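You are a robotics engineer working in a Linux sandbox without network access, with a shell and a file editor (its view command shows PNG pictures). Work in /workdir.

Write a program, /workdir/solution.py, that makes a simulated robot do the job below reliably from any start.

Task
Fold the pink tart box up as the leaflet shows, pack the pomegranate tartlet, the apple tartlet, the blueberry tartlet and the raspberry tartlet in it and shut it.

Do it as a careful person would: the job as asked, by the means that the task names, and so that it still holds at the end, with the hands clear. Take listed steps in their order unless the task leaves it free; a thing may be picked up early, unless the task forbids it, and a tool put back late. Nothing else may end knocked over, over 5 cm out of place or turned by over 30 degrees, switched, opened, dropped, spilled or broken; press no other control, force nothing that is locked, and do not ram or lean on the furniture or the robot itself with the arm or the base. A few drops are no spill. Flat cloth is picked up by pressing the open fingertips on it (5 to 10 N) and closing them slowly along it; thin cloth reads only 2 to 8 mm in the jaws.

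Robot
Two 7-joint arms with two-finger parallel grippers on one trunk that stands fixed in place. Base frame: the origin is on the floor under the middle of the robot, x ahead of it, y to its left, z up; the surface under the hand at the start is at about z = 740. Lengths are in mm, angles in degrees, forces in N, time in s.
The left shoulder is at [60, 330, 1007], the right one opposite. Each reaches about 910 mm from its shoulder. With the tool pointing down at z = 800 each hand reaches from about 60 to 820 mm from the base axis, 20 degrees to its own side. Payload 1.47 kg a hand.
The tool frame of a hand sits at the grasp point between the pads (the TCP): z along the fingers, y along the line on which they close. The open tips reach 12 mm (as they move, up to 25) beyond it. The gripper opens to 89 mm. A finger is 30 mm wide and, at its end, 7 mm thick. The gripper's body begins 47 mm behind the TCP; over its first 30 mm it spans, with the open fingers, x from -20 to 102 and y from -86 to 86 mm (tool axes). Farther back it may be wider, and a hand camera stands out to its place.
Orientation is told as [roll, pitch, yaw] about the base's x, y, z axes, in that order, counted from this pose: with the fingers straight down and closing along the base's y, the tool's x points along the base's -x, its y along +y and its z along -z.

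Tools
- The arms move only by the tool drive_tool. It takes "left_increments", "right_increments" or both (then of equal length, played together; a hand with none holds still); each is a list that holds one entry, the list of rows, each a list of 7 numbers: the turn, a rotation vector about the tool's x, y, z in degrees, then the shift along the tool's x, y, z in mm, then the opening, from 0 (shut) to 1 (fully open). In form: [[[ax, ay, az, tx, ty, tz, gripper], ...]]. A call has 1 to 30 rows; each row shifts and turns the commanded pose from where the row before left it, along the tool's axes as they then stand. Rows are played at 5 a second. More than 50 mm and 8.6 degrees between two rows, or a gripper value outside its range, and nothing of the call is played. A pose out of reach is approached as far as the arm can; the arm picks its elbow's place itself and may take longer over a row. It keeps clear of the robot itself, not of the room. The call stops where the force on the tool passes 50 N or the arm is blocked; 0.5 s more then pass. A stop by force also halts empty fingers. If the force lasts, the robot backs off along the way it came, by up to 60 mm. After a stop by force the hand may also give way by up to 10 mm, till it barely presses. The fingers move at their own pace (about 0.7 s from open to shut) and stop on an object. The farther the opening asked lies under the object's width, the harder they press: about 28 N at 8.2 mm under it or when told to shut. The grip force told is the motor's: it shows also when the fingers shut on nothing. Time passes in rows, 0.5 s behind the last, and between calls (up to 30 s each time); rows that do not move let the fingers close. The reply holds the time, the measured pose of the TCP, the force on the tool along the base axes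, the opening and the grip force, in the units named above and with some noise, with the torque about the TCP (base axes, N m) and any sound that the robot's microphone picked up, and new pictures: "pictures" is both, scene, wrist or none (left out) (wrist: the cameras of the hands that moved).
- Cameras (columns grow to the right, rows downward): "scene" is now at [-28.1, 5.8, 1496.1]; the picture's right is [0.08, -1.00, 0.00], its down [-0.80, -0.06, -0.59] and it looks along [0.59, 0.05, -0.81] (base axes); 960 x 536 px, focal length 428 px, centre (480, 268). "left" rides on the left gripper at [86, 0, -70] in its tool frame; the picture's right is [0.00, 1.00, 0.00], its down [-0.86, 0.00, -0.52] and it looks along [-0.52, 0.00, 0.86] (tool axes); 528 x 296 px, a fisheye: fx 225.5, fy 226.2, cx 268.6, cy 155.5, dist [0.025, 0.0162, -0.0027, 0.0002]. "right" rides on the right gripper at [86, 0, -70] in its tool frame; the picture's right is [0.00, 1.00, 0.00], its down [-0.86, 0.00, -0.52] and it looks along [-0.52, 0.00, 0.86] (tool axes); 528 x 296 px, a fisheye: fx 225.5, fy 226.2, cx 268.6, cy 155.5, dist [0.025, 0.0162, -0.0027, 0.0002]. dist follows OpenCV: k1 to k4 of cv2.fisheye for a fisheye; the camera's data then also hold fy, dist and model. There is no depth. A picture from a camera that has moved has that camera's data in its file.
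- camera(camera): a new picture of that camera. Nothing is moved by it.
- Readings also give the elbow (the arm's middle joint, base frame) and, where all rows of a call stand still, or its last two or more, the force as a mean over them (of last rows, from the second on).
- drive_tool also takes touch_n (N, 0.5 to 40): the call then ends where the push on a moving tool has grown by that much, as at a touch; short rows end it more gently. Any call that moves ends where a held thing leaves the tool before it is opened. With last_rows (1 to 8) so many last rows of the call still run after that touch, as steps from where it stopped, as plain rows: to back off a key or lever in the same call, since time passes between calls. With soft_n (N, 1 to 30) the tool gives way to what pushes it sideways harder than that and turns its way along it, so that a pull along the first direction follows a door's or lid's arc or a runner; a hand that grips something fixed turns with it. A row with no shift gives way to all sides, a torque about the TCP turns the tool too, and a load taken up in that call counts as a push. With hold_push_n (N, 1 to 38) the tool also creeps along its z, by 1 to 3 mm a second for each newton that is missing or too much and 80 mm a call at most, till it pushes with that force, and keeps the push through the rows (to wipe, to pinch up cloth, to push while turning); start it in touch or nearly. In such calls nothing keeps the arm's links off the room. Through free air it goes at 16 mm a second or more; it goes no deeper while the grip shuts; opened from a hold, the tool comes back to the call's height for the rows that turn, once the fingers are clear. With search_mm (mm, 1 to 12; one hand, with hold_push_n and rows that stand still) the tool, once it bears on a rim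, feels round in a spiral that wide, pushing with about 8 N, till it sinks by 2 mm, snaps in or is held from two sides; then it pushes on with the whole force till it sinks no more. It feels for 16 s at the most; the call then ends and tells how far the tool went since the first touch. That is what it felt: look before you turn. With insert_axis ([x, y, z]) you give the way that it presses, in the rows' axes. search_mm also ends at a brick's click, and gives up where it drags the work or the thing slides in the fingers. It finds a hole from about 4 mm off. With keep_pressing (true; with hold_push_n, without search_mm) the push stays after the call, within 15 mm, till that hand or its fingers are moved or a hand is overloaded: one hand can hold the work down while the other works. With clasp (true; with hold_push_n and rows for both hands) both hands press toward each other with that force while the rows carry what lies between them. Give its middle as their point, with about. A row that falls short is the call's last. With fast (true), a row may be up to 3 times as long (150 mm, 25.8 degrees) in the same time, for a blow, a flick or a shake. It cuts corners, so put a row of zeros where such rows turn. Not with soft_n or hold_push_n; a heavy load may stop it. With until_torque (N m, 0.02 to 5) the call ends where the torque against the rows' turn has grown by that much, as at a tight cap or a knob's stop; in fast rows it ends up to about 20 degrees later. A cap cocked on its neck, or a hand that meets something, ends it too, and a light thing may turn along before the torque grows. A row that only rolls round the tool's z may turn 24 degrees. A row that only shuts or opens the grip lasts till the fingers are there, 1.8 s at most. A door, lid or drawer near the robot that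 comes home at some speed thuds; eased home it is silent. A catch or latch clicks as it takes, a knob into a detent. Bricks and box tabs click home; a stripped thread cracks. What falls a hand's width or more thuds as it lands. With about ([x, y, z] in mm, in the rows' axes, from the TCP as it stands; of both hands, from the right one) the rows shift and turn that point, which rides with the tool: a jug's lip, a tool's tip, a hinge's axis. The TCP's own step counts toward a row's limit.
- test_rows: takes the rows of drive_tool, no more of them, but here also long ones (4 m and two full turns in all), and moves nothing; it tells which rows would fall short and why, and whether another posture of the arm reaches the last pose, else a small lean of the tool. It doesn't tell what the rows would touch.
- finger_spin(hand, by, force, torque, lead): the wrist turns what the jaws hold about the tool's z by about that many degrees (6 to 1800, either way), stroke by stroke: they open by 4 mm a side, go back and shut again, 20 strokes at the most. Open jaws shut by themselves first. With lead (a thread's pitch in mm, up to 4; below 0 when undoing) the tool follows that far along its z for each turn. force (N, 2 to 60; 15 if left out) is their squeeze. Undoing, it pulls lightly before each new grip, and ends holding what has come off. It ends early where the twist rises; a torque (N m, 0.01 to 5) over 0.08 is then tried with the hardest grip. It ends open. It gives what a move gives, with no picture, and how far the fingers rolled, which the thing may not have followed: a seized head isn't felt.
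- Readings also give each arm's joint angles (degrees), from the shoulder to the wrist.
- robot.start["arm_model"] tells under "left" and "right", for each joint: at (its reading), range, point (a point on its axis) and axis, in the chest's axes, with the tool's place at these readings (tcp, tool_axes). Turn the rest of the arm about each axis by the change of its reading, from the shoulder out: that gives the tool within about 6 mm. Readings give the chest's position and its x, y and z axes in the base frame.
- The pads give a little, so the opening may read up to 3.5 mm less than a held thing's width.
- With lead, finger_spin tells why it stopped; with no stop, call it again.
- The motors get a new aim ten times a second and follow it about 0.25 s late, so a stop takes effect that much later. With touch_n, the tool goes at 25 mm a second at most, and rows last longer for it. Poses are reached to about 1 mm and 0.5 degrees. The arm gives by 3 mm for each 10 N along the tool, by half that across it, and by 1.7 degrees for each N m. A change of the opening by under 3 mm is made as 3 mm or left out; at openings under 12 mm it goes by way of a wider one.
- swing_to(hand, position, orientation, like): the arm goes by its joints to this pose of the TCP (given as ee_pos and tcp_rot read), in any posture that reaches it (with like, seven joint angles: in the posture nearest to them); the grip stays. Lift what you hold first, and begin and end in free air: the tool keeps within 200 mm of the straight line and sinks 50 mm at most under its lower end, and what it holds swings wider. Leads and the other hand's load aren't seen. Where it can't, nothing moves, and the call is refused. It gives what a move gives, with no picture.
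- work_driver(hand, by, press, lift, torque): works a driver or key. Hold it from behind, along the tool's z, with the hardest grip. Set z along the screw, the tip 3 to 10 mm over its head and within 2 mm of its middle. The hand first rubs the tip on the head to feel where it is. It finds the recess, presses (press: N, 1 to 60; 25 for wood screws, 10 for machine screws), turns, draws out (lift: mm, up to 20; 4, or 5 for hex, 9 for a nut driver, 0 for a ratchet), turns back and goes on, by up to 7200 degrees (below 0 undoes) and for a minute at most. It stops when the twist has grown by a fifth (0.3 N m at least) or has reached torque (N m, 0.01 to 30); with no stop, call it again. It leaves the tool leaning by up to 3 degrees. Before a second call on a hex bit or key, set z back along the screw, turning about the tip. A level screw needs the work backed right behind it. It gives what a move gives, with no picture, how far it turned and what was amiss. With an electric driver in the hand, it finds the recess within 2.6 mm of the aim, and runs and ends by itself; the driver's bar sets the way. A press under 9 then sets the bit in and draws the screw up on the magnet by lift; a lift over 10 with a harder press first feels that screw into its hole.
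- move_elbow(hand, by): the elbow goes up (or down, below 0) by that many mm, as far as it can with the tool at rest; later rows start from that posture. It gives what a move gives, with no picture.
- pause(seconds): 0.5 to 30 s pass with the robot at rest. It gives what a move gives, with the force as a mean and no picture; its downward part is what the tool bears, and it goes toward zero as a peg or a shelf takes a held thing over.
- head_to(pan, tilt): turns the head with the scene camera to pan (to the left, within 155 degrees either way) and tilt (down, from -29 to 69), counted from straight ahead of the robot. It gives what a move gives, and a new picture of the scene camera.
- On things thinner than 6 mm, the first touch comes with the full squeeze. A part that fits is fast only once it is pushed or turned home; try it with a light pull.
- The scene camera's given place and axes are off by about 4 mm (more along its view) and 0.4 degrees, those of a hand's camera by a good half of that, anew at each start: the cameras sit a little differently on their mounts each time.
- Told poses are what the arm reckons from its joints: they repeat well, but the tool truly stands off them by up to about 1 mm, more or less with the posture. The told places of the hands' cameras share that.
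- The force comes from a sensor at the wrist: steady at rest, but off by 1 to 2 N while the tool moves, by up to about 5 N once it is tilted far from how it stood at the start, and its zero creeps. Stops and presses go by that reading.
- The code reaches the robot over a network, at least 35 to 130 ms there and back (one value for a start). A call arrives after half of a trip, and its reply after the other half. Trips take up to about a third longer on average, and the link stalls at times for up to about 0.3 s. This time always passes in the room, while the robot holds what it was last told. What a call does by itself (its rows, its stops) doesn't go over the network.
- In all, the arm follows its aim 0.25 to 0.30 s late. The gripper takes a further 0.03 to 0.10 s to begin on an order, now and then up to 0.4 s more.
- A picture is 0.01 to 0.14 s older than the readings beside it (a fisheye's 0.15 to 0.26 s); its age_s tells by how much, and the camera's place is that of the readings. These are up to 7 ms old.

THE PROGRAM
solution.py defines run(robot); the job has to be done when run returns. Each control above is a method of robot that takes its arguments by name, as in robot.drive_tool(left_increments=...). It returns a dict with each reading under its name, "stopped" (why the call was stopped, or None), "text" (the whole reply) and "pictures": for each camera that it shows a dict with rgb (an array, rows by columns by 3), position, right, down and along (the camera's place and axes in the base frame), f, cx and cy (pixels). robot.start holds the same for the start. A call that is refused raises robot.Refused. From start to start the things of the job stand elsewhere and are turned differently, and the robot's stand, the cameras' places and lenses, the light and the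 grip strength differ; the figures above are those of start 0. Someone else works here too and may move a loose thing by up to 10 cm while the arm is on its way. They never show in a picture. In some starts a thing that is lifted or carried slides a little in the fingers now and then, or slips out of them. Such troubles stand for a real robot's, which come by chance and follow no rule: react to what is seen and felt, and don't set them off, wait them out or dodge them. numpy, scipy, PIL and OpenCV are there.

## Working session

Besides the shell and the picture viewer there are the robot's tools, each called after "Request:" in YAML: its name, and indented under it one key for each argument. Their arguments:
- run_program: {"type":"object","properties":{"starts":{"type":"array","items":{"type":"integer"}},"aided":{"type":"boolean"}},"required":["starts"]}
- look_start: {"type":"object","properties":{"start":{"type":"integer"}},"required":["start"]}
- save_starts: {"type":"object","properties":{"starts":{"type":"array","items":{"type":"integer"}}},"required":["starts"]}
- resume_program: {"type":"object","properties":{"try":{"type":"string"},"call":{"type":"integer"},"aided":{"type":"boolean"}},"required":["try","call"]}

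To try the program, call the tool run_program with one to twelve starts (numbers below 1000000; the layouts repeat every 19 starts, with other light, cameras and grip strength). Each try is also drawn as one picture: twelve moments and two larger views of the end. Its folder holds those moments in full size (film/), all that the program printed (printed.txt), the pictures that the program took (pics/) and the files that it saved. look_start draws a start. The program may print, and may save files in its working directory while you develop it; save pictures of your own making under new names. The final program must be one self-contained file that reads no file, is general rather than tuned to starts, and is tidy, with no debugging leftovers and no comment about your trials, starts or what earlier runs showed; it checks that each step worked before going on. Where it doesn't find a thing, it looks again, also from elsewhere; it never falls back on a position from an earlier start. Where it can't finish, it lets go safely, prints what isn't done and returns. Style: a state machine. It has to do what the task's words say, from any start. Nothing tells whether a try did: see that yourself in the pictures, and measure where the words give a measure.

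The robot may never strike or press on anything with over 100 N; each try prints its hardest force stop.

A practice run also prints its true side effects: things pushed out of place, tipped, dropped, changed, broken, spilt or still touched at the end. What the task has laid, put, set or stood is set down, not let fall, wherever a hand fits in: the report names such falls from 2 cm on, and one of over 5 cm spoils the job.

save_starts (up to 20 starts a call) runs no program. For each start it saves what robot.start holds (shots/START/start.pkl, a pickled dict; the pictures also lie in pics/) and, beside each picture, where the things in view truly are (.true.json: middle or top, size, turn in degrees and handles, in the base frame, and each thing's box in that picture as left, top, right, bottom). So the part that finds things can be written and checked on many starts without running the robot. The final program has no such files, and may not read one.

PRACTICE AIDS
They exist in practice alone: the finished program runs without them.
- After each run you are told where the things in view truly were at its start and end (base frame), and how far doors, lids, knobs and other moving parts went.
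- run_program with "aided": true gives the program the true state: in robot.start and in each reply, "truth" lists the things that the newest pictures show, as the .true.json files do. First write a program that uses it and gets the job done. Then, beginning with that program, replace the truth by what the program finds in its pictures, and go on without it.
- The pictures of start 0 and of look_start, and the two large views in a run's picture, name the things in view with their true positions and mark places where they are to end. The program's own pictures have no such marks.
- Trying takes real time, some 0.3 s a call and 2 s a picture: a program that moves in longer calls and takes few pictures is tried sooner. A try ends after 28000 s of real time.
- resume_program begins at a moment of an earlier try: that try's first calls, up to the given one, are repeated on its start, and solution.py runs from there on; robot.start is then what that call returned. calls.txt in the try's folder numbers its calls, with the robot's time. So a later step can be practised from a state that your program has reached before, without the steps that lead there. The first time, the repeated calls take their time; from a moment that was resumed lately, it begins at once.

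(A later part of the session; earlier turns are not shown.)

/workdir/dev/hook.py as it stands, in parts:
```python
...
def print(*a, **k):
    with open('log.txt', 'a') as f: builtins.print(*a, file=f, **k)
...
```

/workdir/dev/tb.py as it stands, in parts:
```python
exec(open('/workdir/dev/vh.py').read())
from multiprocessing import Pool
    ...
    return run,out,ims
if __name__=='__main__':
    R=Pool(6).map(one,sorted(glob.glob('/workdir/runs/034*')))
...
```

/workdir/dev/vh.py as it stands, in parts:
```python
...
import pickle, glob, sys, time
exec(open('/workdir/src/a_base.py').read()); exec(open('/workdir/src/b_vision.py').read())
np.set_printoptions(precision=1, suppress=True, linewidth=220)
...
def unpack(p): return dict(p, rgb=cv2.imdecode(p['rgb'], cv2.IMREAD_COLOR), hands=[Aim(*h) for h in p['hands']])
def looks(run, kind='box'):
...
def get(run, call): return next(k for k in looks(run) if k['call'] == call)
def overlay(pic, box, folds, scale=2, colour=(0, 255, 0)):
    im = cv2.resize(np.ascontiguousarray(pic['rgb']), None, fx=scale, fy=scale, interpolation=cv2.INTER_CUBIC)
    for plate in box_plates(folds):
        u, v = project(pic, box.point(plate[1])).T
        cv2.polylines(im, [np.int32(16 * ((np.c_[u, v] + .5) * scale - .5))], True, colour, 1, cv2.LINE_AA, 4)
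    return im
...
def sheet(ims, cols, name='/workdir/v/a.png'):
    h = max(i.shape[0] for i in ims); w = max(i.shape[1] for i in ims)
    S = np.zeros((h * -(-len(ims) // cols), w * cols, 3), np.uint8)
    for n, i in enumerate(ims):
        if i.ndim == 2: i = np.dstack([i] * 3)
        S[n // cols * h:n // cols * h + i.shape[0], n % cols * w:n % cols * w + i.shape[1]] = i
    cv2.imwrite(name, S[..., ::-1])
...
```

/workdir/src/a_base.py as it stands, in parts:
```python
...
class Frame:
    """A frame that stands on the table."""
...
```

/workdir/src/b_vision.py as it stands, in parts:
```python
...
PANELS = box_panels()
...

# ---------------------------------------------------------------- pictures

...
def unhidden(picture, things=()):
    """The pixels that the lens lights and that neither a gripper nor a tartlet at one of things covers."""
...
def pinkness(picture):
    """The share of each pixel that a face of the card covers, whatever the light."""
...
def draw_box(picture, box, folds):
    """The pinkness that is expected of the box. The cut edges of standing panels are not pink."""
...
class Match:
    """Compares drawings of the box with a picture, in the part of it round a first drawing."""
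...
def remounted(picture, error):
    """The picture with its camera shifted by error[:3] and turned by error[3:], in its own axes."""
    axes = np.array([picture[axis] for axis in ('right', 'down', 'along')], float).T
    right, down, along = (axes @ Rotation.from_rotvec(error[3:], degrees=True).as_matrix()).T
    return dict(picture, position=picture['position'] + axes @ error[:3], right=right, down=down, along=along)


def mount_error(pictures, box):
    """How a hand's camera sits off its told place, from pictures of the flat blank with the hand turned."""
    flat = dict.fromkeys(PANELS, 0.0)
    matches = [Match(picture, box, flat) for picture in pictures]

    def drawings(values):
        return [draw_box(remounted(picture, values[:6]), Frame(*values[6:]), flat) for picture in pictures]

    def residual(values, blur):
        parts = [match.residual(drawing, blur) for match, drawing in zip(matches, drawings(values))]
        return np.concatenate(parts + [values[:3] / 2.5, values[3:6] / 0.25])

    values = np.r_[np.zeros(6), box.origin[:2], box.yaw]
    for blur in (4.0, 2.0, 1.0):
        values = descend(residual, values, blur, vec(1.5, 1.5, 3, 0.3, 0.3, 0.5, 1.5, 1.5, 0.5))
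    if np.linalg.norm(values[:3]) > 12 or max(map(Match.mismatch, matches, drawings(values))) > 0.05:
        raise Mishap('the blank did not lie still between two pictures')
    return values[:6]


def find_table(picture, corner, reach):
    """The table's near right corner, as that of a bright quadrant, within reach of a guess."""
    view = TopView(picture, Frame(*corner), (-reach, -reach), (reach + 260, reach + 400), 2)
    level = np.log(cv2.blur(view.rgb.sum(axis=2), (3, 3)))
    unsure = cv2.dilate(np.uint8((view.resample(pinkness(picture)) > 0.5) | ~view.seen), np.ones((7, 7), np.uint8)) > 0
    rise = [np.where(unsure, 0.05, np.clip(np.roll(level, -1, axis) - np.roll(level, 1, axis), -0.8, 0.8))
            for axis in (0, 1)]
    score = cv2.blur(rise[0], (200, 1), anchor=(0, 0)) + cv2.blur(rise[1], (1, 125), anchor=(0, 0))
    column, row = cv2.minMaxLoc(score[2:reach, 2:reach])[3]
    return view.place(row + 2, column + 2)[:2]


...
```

```bash
cd /workdir && cat > dev/tm.py <<'EOF'
exec(open('/workdir/dev/vh.py').read())
from multiprocessing import Pool
src=open('/workdir/src/b_vision.py').read(); src=src[src.index('def mount_error'):src.index('def find_table')]
exec(src.replace("    if np.linalg.norm(values[:3]) > 12","    return values,[round(float(m),3) for m in map(Match.mismatch, matches, drawings(values))],[int(d[m.near].sum()) for m,d in zip(matches,drawings(values))]\n    if np.linalg.norm(values[:3]) > 12"))
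def one(d):
    run=d.split('/')[-1]; s=run[4:]
    for k in looks(run,'mount')[:2]:
        P=[unpack(p) for p in k['pictures']]; v,m,a=mount_error(P,Frame(*k['before'])); s+=f'  {np.linalg.norm(v[:3]):.1f} {m} {min(a)}'
    return s
if __name__=='__main__':
    print(*Pool(6).map(one,sorted(glob.glob('/workdir/runs/03[345]*'))),sep='\n')
    k=looks('035_start177','mount')[0]; P=[unpack(p) for p in k['pictures']]; v,m,a=mount_error(P,Frame(*k['before'])); print(v)
    F=dict.fromkeys(PANELS,0.)
    sheet([overlay(remounted(p,v[:6]),Frame(*v[6:]),F,1) for p in P]+[np.uint8(255*pinkness(p)*unhidden(p)) for p in P],3)
EOF
OMP_NUM_THREADS=1 python dev/tm.py
```

```text
start135  2.9 [0.012, 0.006, 0.01] 39844  2.2 [0.013, 0.007, 0.011] 39762
start136  4.6 [0.012, 0.008, 0.008] 37783  5.8 [0.012, 0.009, 0.01] 37049
start137  6.1 [0.012, 0.006, 0.011] 42302  2.5 [0.011, 0.006, 0.01] 43590
start138  3.9 [0.013, 0.006, 0.012] 39040  2.0 [0.014, 0.008, 0.014] 38490
start139  3.2 [0.012, 0.007, 0.011] 39650  1.8 [0.012, 0.006, 0.011] 39159
start140  4.9 [0.016, 0.007, 0.006] 45575  1.8 [0.016, 0.007, 0.007] 45656
start141  2.3 [0.01, 0.006, 0.008] 42183  2.7 [0.011, 0.007, 0.008] 41214
start142  2.0 [0.013, 0.004, 0.008] 46221  3.5 [0.014, 0.005, 0.009] 45713
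start144  2.7 [0.007, 0.006, 0.006] 36703  2.3 [0.007, 0.008, 0.007] 36473
start145  2.4 [0.007, 0.005, 0.006] 40668  1.9 [0.006, 0.005, 0.006] 41126
start146  11.4 [0.043, 0.912, 0.064] 38138  4.5 [0.009, 0.007, 0.007] 38690
start147  3.4 [0.006, 0.007, 0.007] 38749  1.3 [0.006, 0.006, 0.007] 38722
start152  3.0 [0.01, 0.005, 0.007] 44223  1.0 [0.009, 0.006, 0.007] 44855
start153  2.9 [0.009, 0.006, 0.009] 45084  3.7 [0.01, 0.005, 0.01] 44984
start154  5.1 [0.012, 0.006, 0.01] 40443  2.8 [0.013, 0.008, 0.011] 39916
start156  3.5 [0.011, 0.006, 0.009] 43607  7.9 [0.011, 0.006, 0.011] 42500
start157  3.5 [0.011, 0.007, 0.011] 38811  5.6 [0.012, 0.006, 0.01] 39352
start158  1.5 [0.012, 0.006, 0.011] 39055  1.8 [0.012, 0.006, 0.011] 39026
start162  1.9 [0.005, 0.007, 0.007] 38411  4.7 [0.006, 0.007, 0.007] 38107
start163  3.1 [0.008, 0.007, 0.007] 36596  2.9 [0.008, 0.007, 0.006] 36776
start167  5.6 [0.01, 0.006, 0.008] 44844  4.3 [0.013, 0.009, 0.009] 43947
start168  4.8 [0.009, 0.006, 0.009] 38360  3.5 [0.008, 0.006, 0.008] 38550
start169  2.9 [0.008, 0.006, 0.006] 37827  3.6 [0.008, 0.006, 0.008] 37873
start170  2.8 [0.009, 0.007, 0.008] 38879  3.4 [0.007, 0.007, 0.008] 38391
start171  2.0 [0.01, 0.006, 0.007] 44315  2.6 [0.009, 0.006, 0.007] 44393
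start172  3.1 [0.009, 0.005, 0.009] 44896  3.3 [0.009, 0.006, 0.009] 44956
start173  2.7 [0.01, 0.006, 0.01] 39266  0.5 [0.011, 0.006, 0.01] 39566
start175  3.1 [0.011, 0.006, 0.011] 42921  1.6 [0.01, 0.006, 0.009] 43233
start176  1.7 [0.01, 0.005, 0.01] 38186  2.6 [0.009, 0.005, 0.009] 37714
start177  9.9 [0.025, 0.895, 0.041] 38223  10.2 [0.025, 0.862, 0.044] 38200
start181  5.9 [0.005, 0.007, 0.007] 39300  2.1 [0.005, 0.007, 0.007] 38652
start182  2.6 [0.008, 0.007, 0.006] 36209  2.6 [0.007, 0.007, 0.006] 36681
start186  3.1 [0.008, 0.007, 0.008] 43901  1.4 [0.008, 0.007, 0.008] 43477
start187  2.3 [0.014, 0.007, 0.013] 37989  1.7 [0.013, 0.006, 0.012] 38195
start188  1.6 [0.009, 0.006, 0.007] 37642  1.3 [0.009, 0.007, 0.007] 37776
start189  5.3 [0.007, 0.006, 0.008] 38862  6.7 [0.007, 0.008, 0.007] 37612
[  5.3   1.3  -8.3  -0.2  -0.3  -0.3 422.6   4.2  16.5]
```

View /workdir/v/a.png

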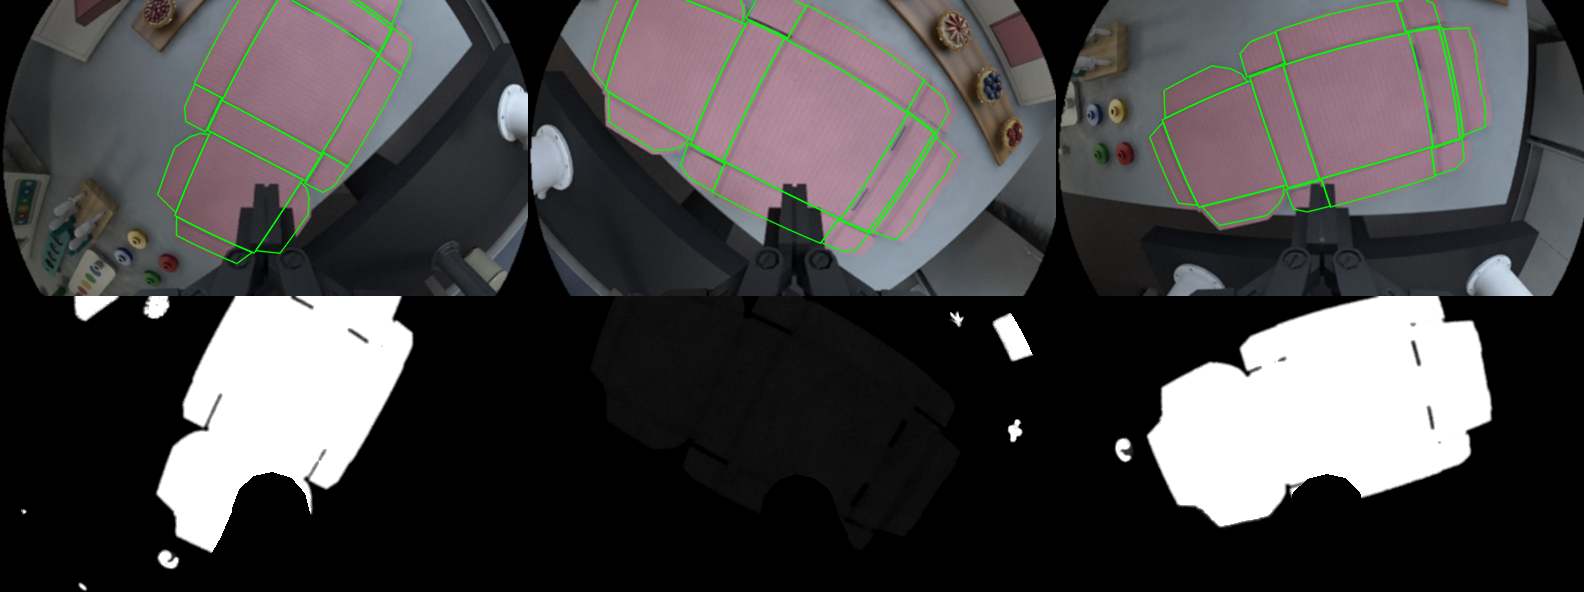

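```bash
cd /workdir && cat > dev/tw.py <<'EOF'
exec(open('/workdir/dev/vh.py').read())
from multiprocessing import Pool
np.set_printoptions(precision=3)
def one(d):
    run=d.split('/')[-1]; out=[]
    K=looks(run)
    for k in K[::3]+K[-1:]:
        p=unpack(k['picture']); rgb=np.float32(p['rgb'])+2; r,g,b=cv2.split(cv2.blur(rgb,(3,3))); hue=(r+.8*b-1.8*g)/(r+g+b)
        D=draw_box(p,Frame(*k['before'][0]),{**k['before'][1],**k['expected']})
        card=(cv2.erode(D,np.ones((15,15)))>.9)&(unhidden(p)>0); rest=(cv2.dilate(D,np.ones((31,31)))<.1)&(r+g+b>100)&(rgb.max(2)<1.3*rgb.min(2))
        if card.sum()>500: out.append((np.median(hue[card]),np.median(hue[rest]),np.median((r/g)[card]),np.median((r/g)[rest]),np.median((b/g)[rest]),hue[rest].std()))
    return run,np.array(out)
if __name__=='__main__':
    R=Pool(6).map(one,sorted(glob.glob('/workdir/runs/03[0345]*'))); A=np.vstack([o for _,o in R if len(o)])
    print(len(A)); print('card hue, grey hue, card r/g, grey r/g, grey b/g, sd'); print(np.percentile(A,[0,1,5,50,95,99,100],axis=0))
EOF
OMP_NUM_THREADS=1 python dev/tw.py
```

```text
556
card hue, grey hue, card r/g, grey r/g, grey b/g, sd
[[ 0.003 -0.027  1.031  0.909  0.892  0.006]
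 [ 0.095 -0.022  1.256  0.922  0.904  0.007]
 [ 0.113 -0.014  1.305  0.947  0.921  0.008]
 [ 0.135  0.006  1.427  1.022  1.     0.012]
 [ 0.158  0.028  1.562  1.108  1.064  0.015]
 [ 0.171  0.035  1.645  1.152  1.082  0.018]
 [ 0.189  0.046  1.684  1.162  1.095  0.021]]
```

```bash
cd /workdir && for s in 171 186; do echo "=== $s"; sed -n '/== shut_lid/,$p' runs/035_start$s/log.txt | cut -c1-210 | tail -n +7 | head -34; done
```

```text
=== 171
  #334 t675 drive L [-2.6 58.4 67.3] F[1.  0.3 8.1] o87.6/0.0 e1243
!! INJECT ajar
  #335 t677 drive L [ -3.   59.9 183.5] F[1.2 1.1 1.4] o88.9/0.0 e1279
== check_lid t677 #335
== finish t677 #335
  #336 t678 drive L [ -3.2  59.7 220.1] F[0.8 1.  1. ] o88.9/0.4 e1285
  #337 t681 drive L [ 29.4 595.1 260.2] F[ 0.4 -0.9 -0.5] o43.7/27.7 e1294
  #338 t683 drive R [ -0.6 -99.  220.5] F[ 0.1 -1.1  0.2] o0.0/22.8 e1304
  #339 t685 drive R [  29.1 -254.5  261. ] F[-0.3 -0.1  0.9] o0.0/22.5 e1305
   MEASURE FAILED the box does not look as expected 0.9819105
check_lid: the box does not look as expected
== recover t685 #340
  #341 t696 drive R [-39.5 -99.3 244.8] F[-0.1 -0.3  1. ] o0.0/22.2 e1264
   MEASURE FAILED the box does not look as expected 1.0
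recovering: the box does not look as expected
  #343 t702 drive R [-39.3 -99.4 250.5] F[-0.3 -0.3  0.9] o0.0/22.5 e1264
  #344 t703 drive R [-38.7 -59.4 246.6] F[-0.3 -0.3  1.1] o0.0/22.3 e1268
   MEASURE FAILED the box does not look as expected 0.97049993
recovering: the box does not look as expected
  #346 t710 drive R [ -38.7 -120.6  246.6] F[-0.4 -0.2  0.9] o0.0/22.5 e1264
   MEASURE FAILED the box does not look as expected 1.0
recovering: the box does not look as expected
  #348 t717 drive R [-38.3 -29.4 246.8] F[-0.5 -0.2  1. ] o0.0/22.5 e1272
   MEASURE FAILED the box does not look as expected 0.9773825
recovering: the box does not look as expected
== finish t717 #349
  #350 t726 drive R [  27.4 -253.2  260. ] F[-0.1 -0.3  0.9] o0.0/23.0 e1305
Not done: stopped at "check lid"; packed: pomegranate, apple, blueberry, raspberry.
END {'NW': 89.9, 'FW': 93.3, 'lid': 25.1, 'flap': 103.4, 'back': 44.1, 'front': 89.5, 'top': 85.8, 'inner': 93.4, 'NS': 89.5, 'FS': 89.9, 'NBE': 86.1, 'FBE': 88.2, 'NFE': 89.6, 'FFE': 89.6}
=== 186
  #341 t661 drive L [ -1.5  74.  201.2] F[-0.5  0.4  0.1] o0.0/21.4 e1303
  #342 t667 drive L [-0.8 57.3 63.6] F[-1.8 -1.   7.9] o86.6/0.1 e1293
!! INJECT shutstop
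shut_lid: injected stop
== recover t667 #342
  #343 t668 drive L [ -1.9  89.  106.8] F[-0.1 -0.   0.3] o88.5/0.4 e1303
  #344 t669 drive R [   0.1 -132.8   81.1] F[-0.1 -0.1 -0.4] o0.0/20.9 e1303
  #345 t670 drive R [   0.7 -133.1  110.2] F[-0.3 -0.2  0.1] o0.0/20.6 e1301
  #346 t672 drive L [ -0.5  88.3 220.9] F[ 0.  -0.2  0.3] o88.5/0.0 e1301
  #347 t675 drive L [ 88.4 440.8 260.1] F[ 0.  -0.4 -1.3] o44.1/27.3 e1304
  #348 t677 drive R [   0.1 -133.7  250.5] F[ 0.   0.  -0.5] o0.0/20.9 e1279
  #349 t678 drive R [ -0.1 -99.9 246.2] F[ 0.  -0.4 -0.2] o0.0/21.0 e1282
   MEASURE FAILED the box does not look as expected 0.43661094
recovering: the box does not look as expected
  #351 t685 drive R [ -0.9 -60.  246.7] F[-0.1 -0.3 -0.2] o0.0/20.8 e1291
   MEASURE FAILED the box does not look as expected 0.4551756
recovering: the box does not look as expected
  #353 t693 drive R [  -0.2 -119.9  247.2] F[-0.1  0.3 -0.2] o0.0/21.2 e1277
   MEASURE FAILED the box does not look as expected 0.4480402
recovering: the box does not look as expected
  #355 t700 drive R [ -1.4 -29.3 246.3] F[ 0.4 -0.3  0.1] o0.0/21.2 e1295
   MEASURE FAILED the box does not look as expected 0.44171777
recovering: the box does not look as expected
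== finish t700 #356
  #357 t708 drive R [  90.5 -409.   262.6] F[ 0.5  1.  -0.1] o0.0/20.5 e1304
Not done: stopped at "shut lid"; packed: pomegranate, apple, blueberry, raspberry.
END {'NW': 92.5, 'FW': 92.6, 'lid': 25.6, 'flap': 97.2, 'back': 44.5, 'front': 89.5, 'top': 85.0, 'inner': 94.2, 'NS': 91.0, 'FS': 89.9, 'NBE': 87.7, 'FBE': 86.9, 'NFE': 89.6, 'FFE': 89.6}
```

```bash
cd /workdir && sed -n '/== shut_lid/,$p' runs/035_start172/log.txt | sed 's/j\[[^]]*\]//; s/ e1[0-9]*//g' | cut -c1-170 | tail -n +7 | head -62
```

```text
  #335 t658 drive L [  0.1  73.6 201.5] F[0.6 0.7 0.8] o0.0/14.1
  #336 t664 drive L [ 0.3 56.4 64. ] F[-0.5 -0.7  7.4] o86.4/0.0
  #337 t666 drive R [  -0.1 -129.9  124.3] F[-0.1  0.1 -0.1] o0.0/16.4
!! INJECT notuck
  #338 t668 drive L [ 0.7 53.  53.8] F[-0.5  0.1 11.1] o85.7/0.1
  #339 t671 drive R [ -0.1 -61.4  97.2] F[-0.   0.4 -0.2] o0.0/16.4
  #340 t673 drive L [ 1.  55.3 45. ] F[-4.2  6.  16.3] o83.5/0.0 R [  0.2 -53.1  60. ] F[-1.9  1.   7.7] o0.0/16.4
  #341 t679 pause
  #342 t680 drive L [ -0.4  54.  119.5] F[0.4 0.5 0.5] o88.8/0.1
  #343 t682 drive R [ -0.1 -53.6 136.8] F[ 0.  -0.2  0.1] o0.0/16.5
== check_lid t682 #343
== finish t682 #343
  #344 t683 drive L [  0.7  53.8 221.5] F[0.3 0.3 0.4] o88.8/0.0
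  #345 t686 drive L [ 27.9 543.1 259.4] F[ 0.5 -0.1  1. ] o0.0/16.0
  #346 t688 drive R [ -0.2 -53.4 220.1] F[ 0.2  0.2 -0.1] o0.0/16.5
  #347 t690 drive R [  30.  -305.3  260.1] F[ 0.2  0.  -0.1] o0.0/16.7
   box [ 435.6 -148.3] -0.2 m3 err [-5.4 -5.3] -0.2 tilt 0 back=51 lid=51 flap=35
== shut_lid t690 #348
  #349 t702 drive R [ -38.3 -100.1  195.8] F[-0.1 -0.1  0.1] o0.0/16.2
   box [ 440.4 -140.6] -0.1 m2 err [-0.6  2.4] -0.1 tilt 0 back=52 lid=50/53
  #351 t705 drive R [  0.7 -98.8  37.8] F[ 0.1 -0.3 -0.2] o0.0/16.5
  #352 t706 drive L [ -1.  359.6 249.5] F[ 0.6 -0.3  0.9] o0.0/16.5
  #353 t712 drive L [ -0.3  74.3 201.8] F[0.5 0.5 0.6] o0.0/16.3
  #354 t714 drive L [ 13.   51.3 122.2] F[-0.5  4.   3. ] o0.0/16.1  stopped in row 10 (left hand): the force on the tool passed its limit at 62 N (the readings are from 
shut_lid: stopped in row 10 (left hand): the force on the tool passed its limit at 62 N (the readings are from after the stop); the commanded pose is now the measured one
== recover t714 #354
  #355 t716 drive L [ 12.2  82.3 165.5] F[0.5 0.2 0.6] o0.0/16.2
  #356 t717 drive R [   3.7 -147.2   83.8] F[-0.2  0.2 -0.2] o0.0/16.0
  #357 t718 drive R [   4.4 -147.8  109.4] F[0. 0. 0.] o0.0/16.2
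  #358 t719 drive L [ 12.6  82.4 220.3] F[0.1 0.1 0.3] o0.0/16.1
  #359 t722 drive L [ 29.3 540.6 261.7] F[0.7 0.1 0.6] o0.0/16.0
  #360 t724 drive R [   4.2 -147.3  251. ] F[-0.1 -0.  -0.1] o0.0/16.5
  #361 t726 drive R [ -38.5 -100.9  246.2] F[0.  0.  0.2] o0.0/16.4
   box [ 448.3 -155.6] -1.6 m4 err [-0.7  1.4] 0.4 tilt 0 back=53 lid=53/55
== shut_lid t726 #362
  #363 t733 drive R [ -38.7 -101.2  196.3] F[ 0.  -0.1  0.3] o0.0/16.3
   box [ 448.3 -154.6] -1.7 m1 err [-0.7  2.4] 0.3 tilt 0 back=55 lid=52/55
  #365 t736 drive R [ -0.6 -99.7  37.4] F[-0.2 -0.6 -0.1] o0.0/16.6
  #366 t738 drive L [  0.2 360.3 251. ] F[0.6 0.5 0.3] o0.0/16.1
  #367 t739 move_ L [  0.3 359.6 251.4] F[0.  0.  0.8] o0.0/17.0  by27
  #368 t744 drive L [ -1.   74.5 200.6] F[0.3 0.4 0.6] o0.0/16.7
  #369 t746 drive L [ 14.1  49.9 120.1] F[-0.3  1.8  2.4] o0.0/16.7  stopped in row 10 (left hand): the force on the tool passed its limit at 62 N (the readings are from 
shut_lid: stopped in row 10 (left hand): the force on the tool passed its limit at 62 N (the readings are from after the stop); the commanded pose is now the measured one
== recover t746 #369
  #370 t748 drive L [ 13.2  80.7 164.3] F[-0.   0.3  0.4] o0.0/16.5
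  #371 t750 drive R [   1.3 -150.5   81. ] F[-0.   0.1 -0.1] o0.0/16.2
  #372 t750 drive R [   2.4 -150.   110.4] F[-0.2 -0.  -0.2] o0.0/15.6
  #373 t752 drive L [ 13.4  80.7 219.8] F[0.2 0.6 0.9] o0.0/16.3
  #374 t755 drive L [  6.3 555.3 260.5] F[0.1 0.1 0.5] o0.0/16.8
  #375 t756 drive R [   2.3 -150.4  251.1] F[-0.1 -0.1 -0.1] o0.0/16.2
  #376 t758 drive R [ -37.9 -101.3  246.4] F[ 0.  -0.2  0.1] o0.0/16.4
   box [ 457.  -166.6] -3.6 m6 err [0.  7.4] 0.4 tilt 0 back=59 lid=50/55
== shut_lid t758 #377
  #378 t766 drive R [ -38.3 -103.   196.7] F[-0.1 -0.1  0.3] o0.0/16.2
   box [ 457.  -170.4] -3.9 m1 err [0.  3.6] 0.1 tilt 0 back=58 lid=50/55
  #380 t769 drive R [ -0.2 -98.2  37.7] F[-0.1 -0.5 -0.2] o0.0/15.8
  #381 t771 drive L [  0.6 360.5 250.8] F[0.4 0.3 0.5] o0.0/16.4
  #382 t775 drive L [ -0.2  73.3 201.7] F[0.1 0.6 0.2] o0.0/16.4
  #383 t778 drive L [ 15.4  49.3 123.1] F[-1.5  3.3  4.2] o0.0/16.1  stopped in row 10 (left hand): the force on the tool passed its limit at 62 N (the readings are from 
shut_lid: stopped in row 10 (left hand): the force on the tool passed its limit at 62 N (the readings are from after the stop); the commanded pose is now the measured one
== recover t778 #383
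  #384 t779 drive L [ 13.9  79.5 165.8] F[ 0.4 -0.1  0.5] o0.0/16.3
```

View /workdir/runs/035_start172/film.png

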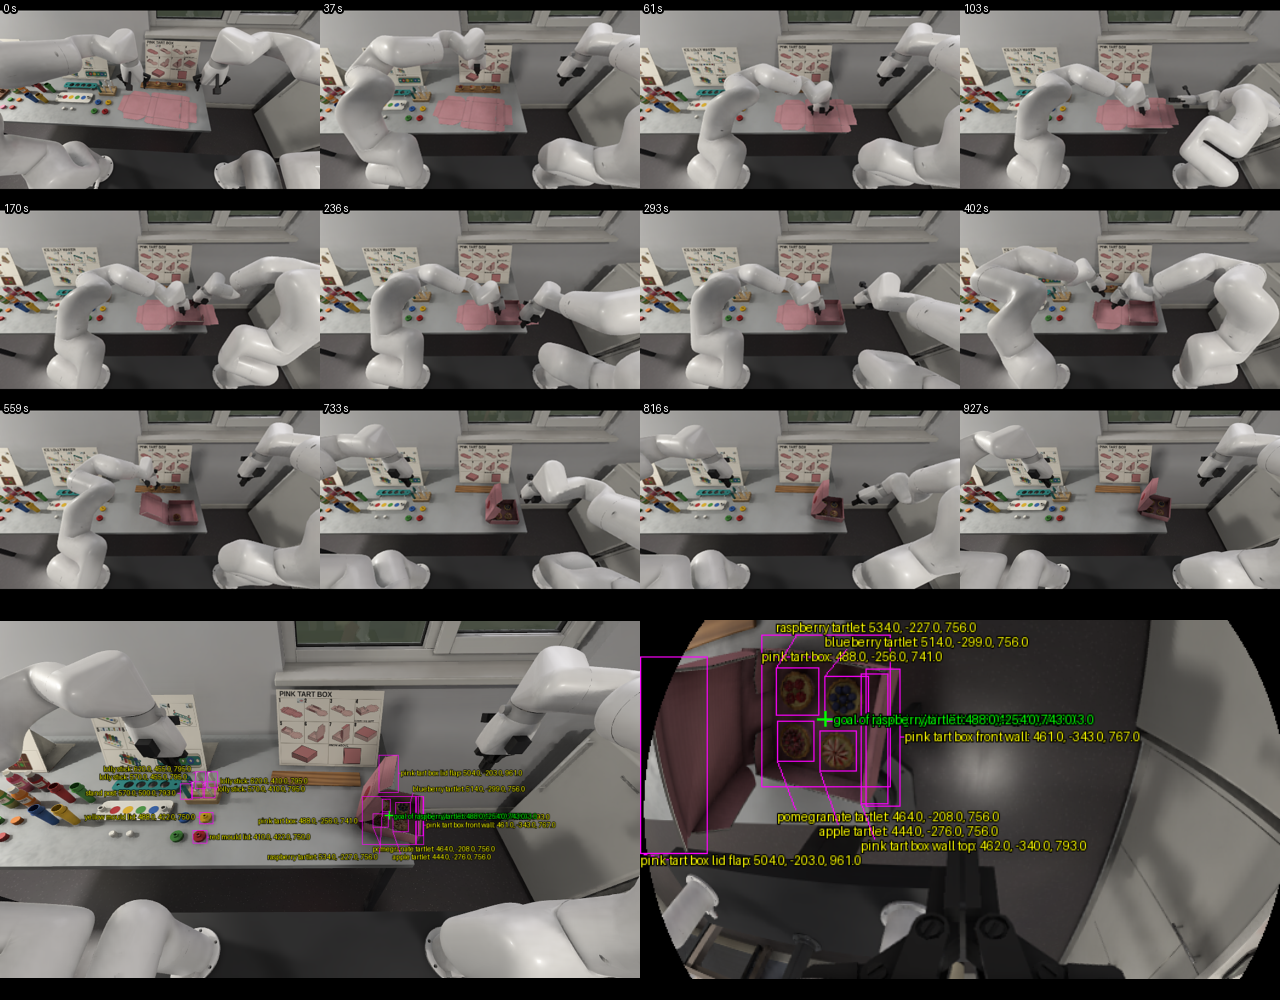

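```bash
cd /workdir && for s in 175 189 187 173; do echo "=== $s"; sed -n '/INJECT \(drop\|move\)/,$p' runs/035_start$s/log.txt | sed 's/ e1[0-9]*//g; s/missing.*//; s/F\[[^]]*\] //' | grep -v 'drive . \[[^]]*\] o[0-9./]*$' | cut -c1-200 | head -22; done
```

```text
=== 175
!! INJECT drop100
pack: injected drop
== recover t570 #265
   box [442.  -94.9] -0.2 m1 err [ 0.  -0.9] -0.2 tilt 0
== pack t580 #271
   tartlets r[687.7 280.1   8. ]e[-0.3  1.1] b[689.2 188.8   8. ]e[0.2 1.8] 
   tartlets b[689.2 186.9   8. ]e[ 0.2 -0.1] 
   tartlets b[689.2 186.3   8. ]e[ 0.2 -0.7] r[687.7 279.    8. ]e[-0.3  0. ] 
   tartlets 
   tartlets 
   tartlets a[686.8 267.    8. ]e[ 77.8 338. ] b[689.8 186.2   8. ]e[ 0.8 -0.8] 
   tartlets r[687.9 279.7   8. ]e[-0.1  0.7] b[689.4 187.    8. ]e[0.4 0. ] 
pack: the apple tartlet is not where it was
== recover t617 #290
   box [442. -95.] -0.2 m1 err [ 0. -1.] -0.2 tilt 0
== pack t624 #293
   tartlets r[687.7 280.1   8. ]e[-0.3  1.1] b[689.2 187.4   8. ]e[0.2 0.4] 
   tartlets b[689.2 186.9   8. ]e[ 0.2 -0.1] 
   tartlets b[689.2 186.3   8. ]e[ 0.2 -0.7] r[687.7 279.    8. ]e[-0.3  0. ] 
   tartlets 
   tartlets 
   tartlets a[685.3 266.9   8. ]e[ 76.3 337.9] b[689.8 187.6   8. ]e[0.8 0.6] 
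=== 189
!! INJECT moveout
  #256 t562 drive L [153.8 -26.7  52.3] o47.6/2.1 j[53, 73, -6, 30, 5, 65, 5] left hand out of reach, approached as far as the arm can: row 14 (row 14: the arm is stretched; short by 4.0 mm and 0.0 de
pack: left hand out of reach, approached as far as the arm can: row 14 (row 14: the arm is stretched; short by 4.0 mm and 0.0 degrees)
== recover t562 #256
  #257 t566 drive L [154.5 -26.6   5.3] o47.6/1.6 j[53, 78, -6, 30, 5, 61, 5] stopped in row 13 (left hand): the force on the tool changed by as much as was asked; the commanded pose now lies on the r
  #261 t571 drive L [144.8 -17.6 153.8] o62.4/0.1 j[53, 67, -6, 26, 4, 76, 5] left hand out of reach, approached as far as the arm can: row 2 (row 2: the arm is stretched; short by 30.0 mm and 0.0 deg
recovering: left hand out of reach, approached as far as the arm can: row 2 (row 2: the arm is stretched; short by 30.0 mm and 0.0 degrees)
  #262 t572 drive L [143.7 -15.4 164.1] o62.4/0.1 j[52, 68, -6, 21, 4, 79, 6] left hand out of reach, approached as far as the arm can: row 1 (row 1: the arm is stretched; short by 23.0 mm and 0.0 deg
recovering: left hand out of reach, approached as far as the arm can: row 1 (row 1: the arm is stretched; short by 23.0 mm and 0.0 degrees)
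  #263 t573 drive L [142.8 -14.5 173.5] o62.4/0.0 j[52, 65, -4, 26, 3, 77, 6] left hand out of reach, approached as far as the arm can: row 1 (row 1: the arm is stretched; short by 19.0 mm and 0.0 deg
recovering: left hand out of reach, approached as far as the arm can: row 1 (row 1: the arm is stretched; short by 19.0 mm and 0.0 degrees)
  #264 t574 drive L [141.8 -13.2 179.8] o62.4/0.0 j[52, 66, -4, 23, 3, 79, 6] left hand out of reach, approached as far as the arm can: row 1 (row 1: the arm is stretched; short by 16.0 mm and 0.0 deg
recovering: left hand out of reach, approached as far as the arm can: row 1 (row 1: the arm is stretched; short by 16.0 mm and 0.0 degrees)
== finish t574 #264
  #265 t575 drive L [141.  -12.2 183.3] o62.4/0.2 j[52, 67, -4, 20, 3, 81, 6] left hand out of reach, approached as far as the arm can: row 1 (row 1: the arm is stretched; short by 17.0 mm and 0.0 deg
Not done: stopped at "pack"; packed: nothing.
END {'NW': 91.7, 'FW': 92.7, 'lid': 2.1, 'flap': 63.3, 'back': 35.5, 'front': 89.4, 'top': 86.2, 'inner': 92.9, 'NS': 90.0, 'FS': 89.1, 'NBE': 87.4, 'FBE': 87.3, 'NFE': 89.6, 'FFE': 89.6}
=== 187
!! INJECT dropslot
pack: injected drop
== recover t602 #294
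   box [424.5 -96.9] -0.1 m3 err [ 0.5 -0.9] -0.1 tilt 0
== pack t607 #299
   tartlets b[629.5 -51.5   8. ]e[-0.5 -1.5] r[ 629.5 -144.2    8. ]e[ 0.5 -2.2] 
   tartlets r[ 629.5 -143.2    8. ]e[ 0.5 -1.2] b[629.5 -50.5   8. ]e[-0.5 -0.5] 
   tartlets b[629.5 -52.5   8. ]e[-0.5 -2.5] 
   tartlets r[ 629.3 -143.2    8. ]e[ 0.3 -1.2] b[630.7 -52.    8. ]e[ 0.7 -2. ] 
   tartlets 
   tartlets r[ 628.9 -140.2    8. ]e[-0.1  1.8] b[630.4 -52.    8. ]e[ 0.4 -2. ] 
   tartlets r[ 628.9 -143.6    8. ]e[-0.1 -1.6] b[630.4 -50.9   8. ]e[ 0.4 -0.9] 
pack: a tartlet is nowhere to be seen
== recover t632 #315
   box [424.6 -96.9] -0.2 m3 err [ 0.6 -0.9] -0.2 tilt 0
== pack t635 #318
   tartlets r[ 629.5 -142.7    8. ]e[ 0.5 -0.7] b[629.5 -51.5   8. ]e[-0.5 -1.5] 
   tartlets r[ 629.5 -143.2    8. ]e[ 0.5 -1.2] b[631.  -50.5   8. ]e[ 1.  -0.5] 
   tartlets b[629.5 -52.5   8. ]e[-0.5 -2.5] 
   tartlets r[ 629.4 -143.3    8. ]e[ 0.4 -1.3] b[629.4 -50.6   8. ]e[-0.6 -0.6] 
  #330 t654 move_ R [ -42.2 -141.2  226.4] o0.0/22.2 j[2, -42, 15, 152, 8, 55, 11] by26
   tartlets 
=== 173
!! INJECT drop70
pack: injected drop
== recover t560 #272
   box [ 438.9 -146.7] 0.1 m2 err [-1.1  0.3] 0.1 tilt 0
== pack t566 #277
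   tartlets b[ 677.2 -117.     8. ]e[-0.8 -2. ] r[ 672.8 -208.2    8. ]e[-0.2 -1.2] 
   tartlets r[ 672.8 -207.2    8. ]e[-0.2 -0.2] b[ 677.2 -114.5    8. ]e[-0.8  0.5] 
   tartlets b[ 677.2 -115.     8. ]e[-0.8 -0. ] 
   tartlets 
   tartlets 
   tartlets b[ 677.7 -115.3    8. ]e[-0.3 -0.3] 
   tartlets b[ 677.7 -114.2    8. ]e[-0.3  0.8] r[ 671.7 -208.4    8. ]e[-1.3 -1.4] 
pack: a tartlet is nowhere to be seen
== recover t590 #293
  #296 t595 move_ R [-39.1 -60.5 245.8] o0.0/17.9 j[2, -37, 18, 145, 7, 56, 15] by44
   box [ 439.1 -147. ] 0.1 m2 err [-0.9 -0. ] 0.1 tilt 0
== pack t595 #297
   tartlets r[ 672.8 -208.2    8. ]e[-0.2 -1.2] b[ 677.2 -117.     8. ]e[-0.8 -2. ] 
   tartlets b[ 677.2 -114.5    8. ]e[-0.8  0.5] r[ 672.8 -207.2    8. ]e[-0.2 -0.2] 
   tartlets b[ 677.2 -115.     8. ]e[-0.8 -0. ] 
   tartlets r[ 672.3 -206.8    8. ]e[-0.7  0.2] 
   tartlets 
```

```bash
cd /workdir && cat > dev/tv.py <<'EOF'
exec(open('/workdir/dev/vh.py').read())
ims=[]
for run,lo in (('035_start175',271),('035_start187',299),('035_start173',277)):
    K=[k for k in looks(run,'tartlets') if k['call']>lo][3:5]
    for k in K:
        p=unpack(k['picture']); ims.append(cv2.resize(np.ascontiguousarray(p['rgb']),None,fx=1.7,fy=1.7,interpolation=cv2.INTER_CUBIC)); t=k['truth'].get('apple'); print(run,k['call'],t and (t['centre'],t.get('tilt')))
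sheet(ims,2)
EOF
python dev/tv.py
```

```text
035_start175 283 ([609.0, -71.0, 753.0], 180)
035_start175 285 ([609.0, -71.0, 753.0], 180)
035_start187 309 ([433.0, -142.0, 756.0], 180)
035_start187 311 ([433.0, -142.0, 756.0], 180)
035_start173 287 ([505.0, -112.0, 766.0], 67)
035_start173 289 ([505.0, -112.0, 766.0], 67)
```

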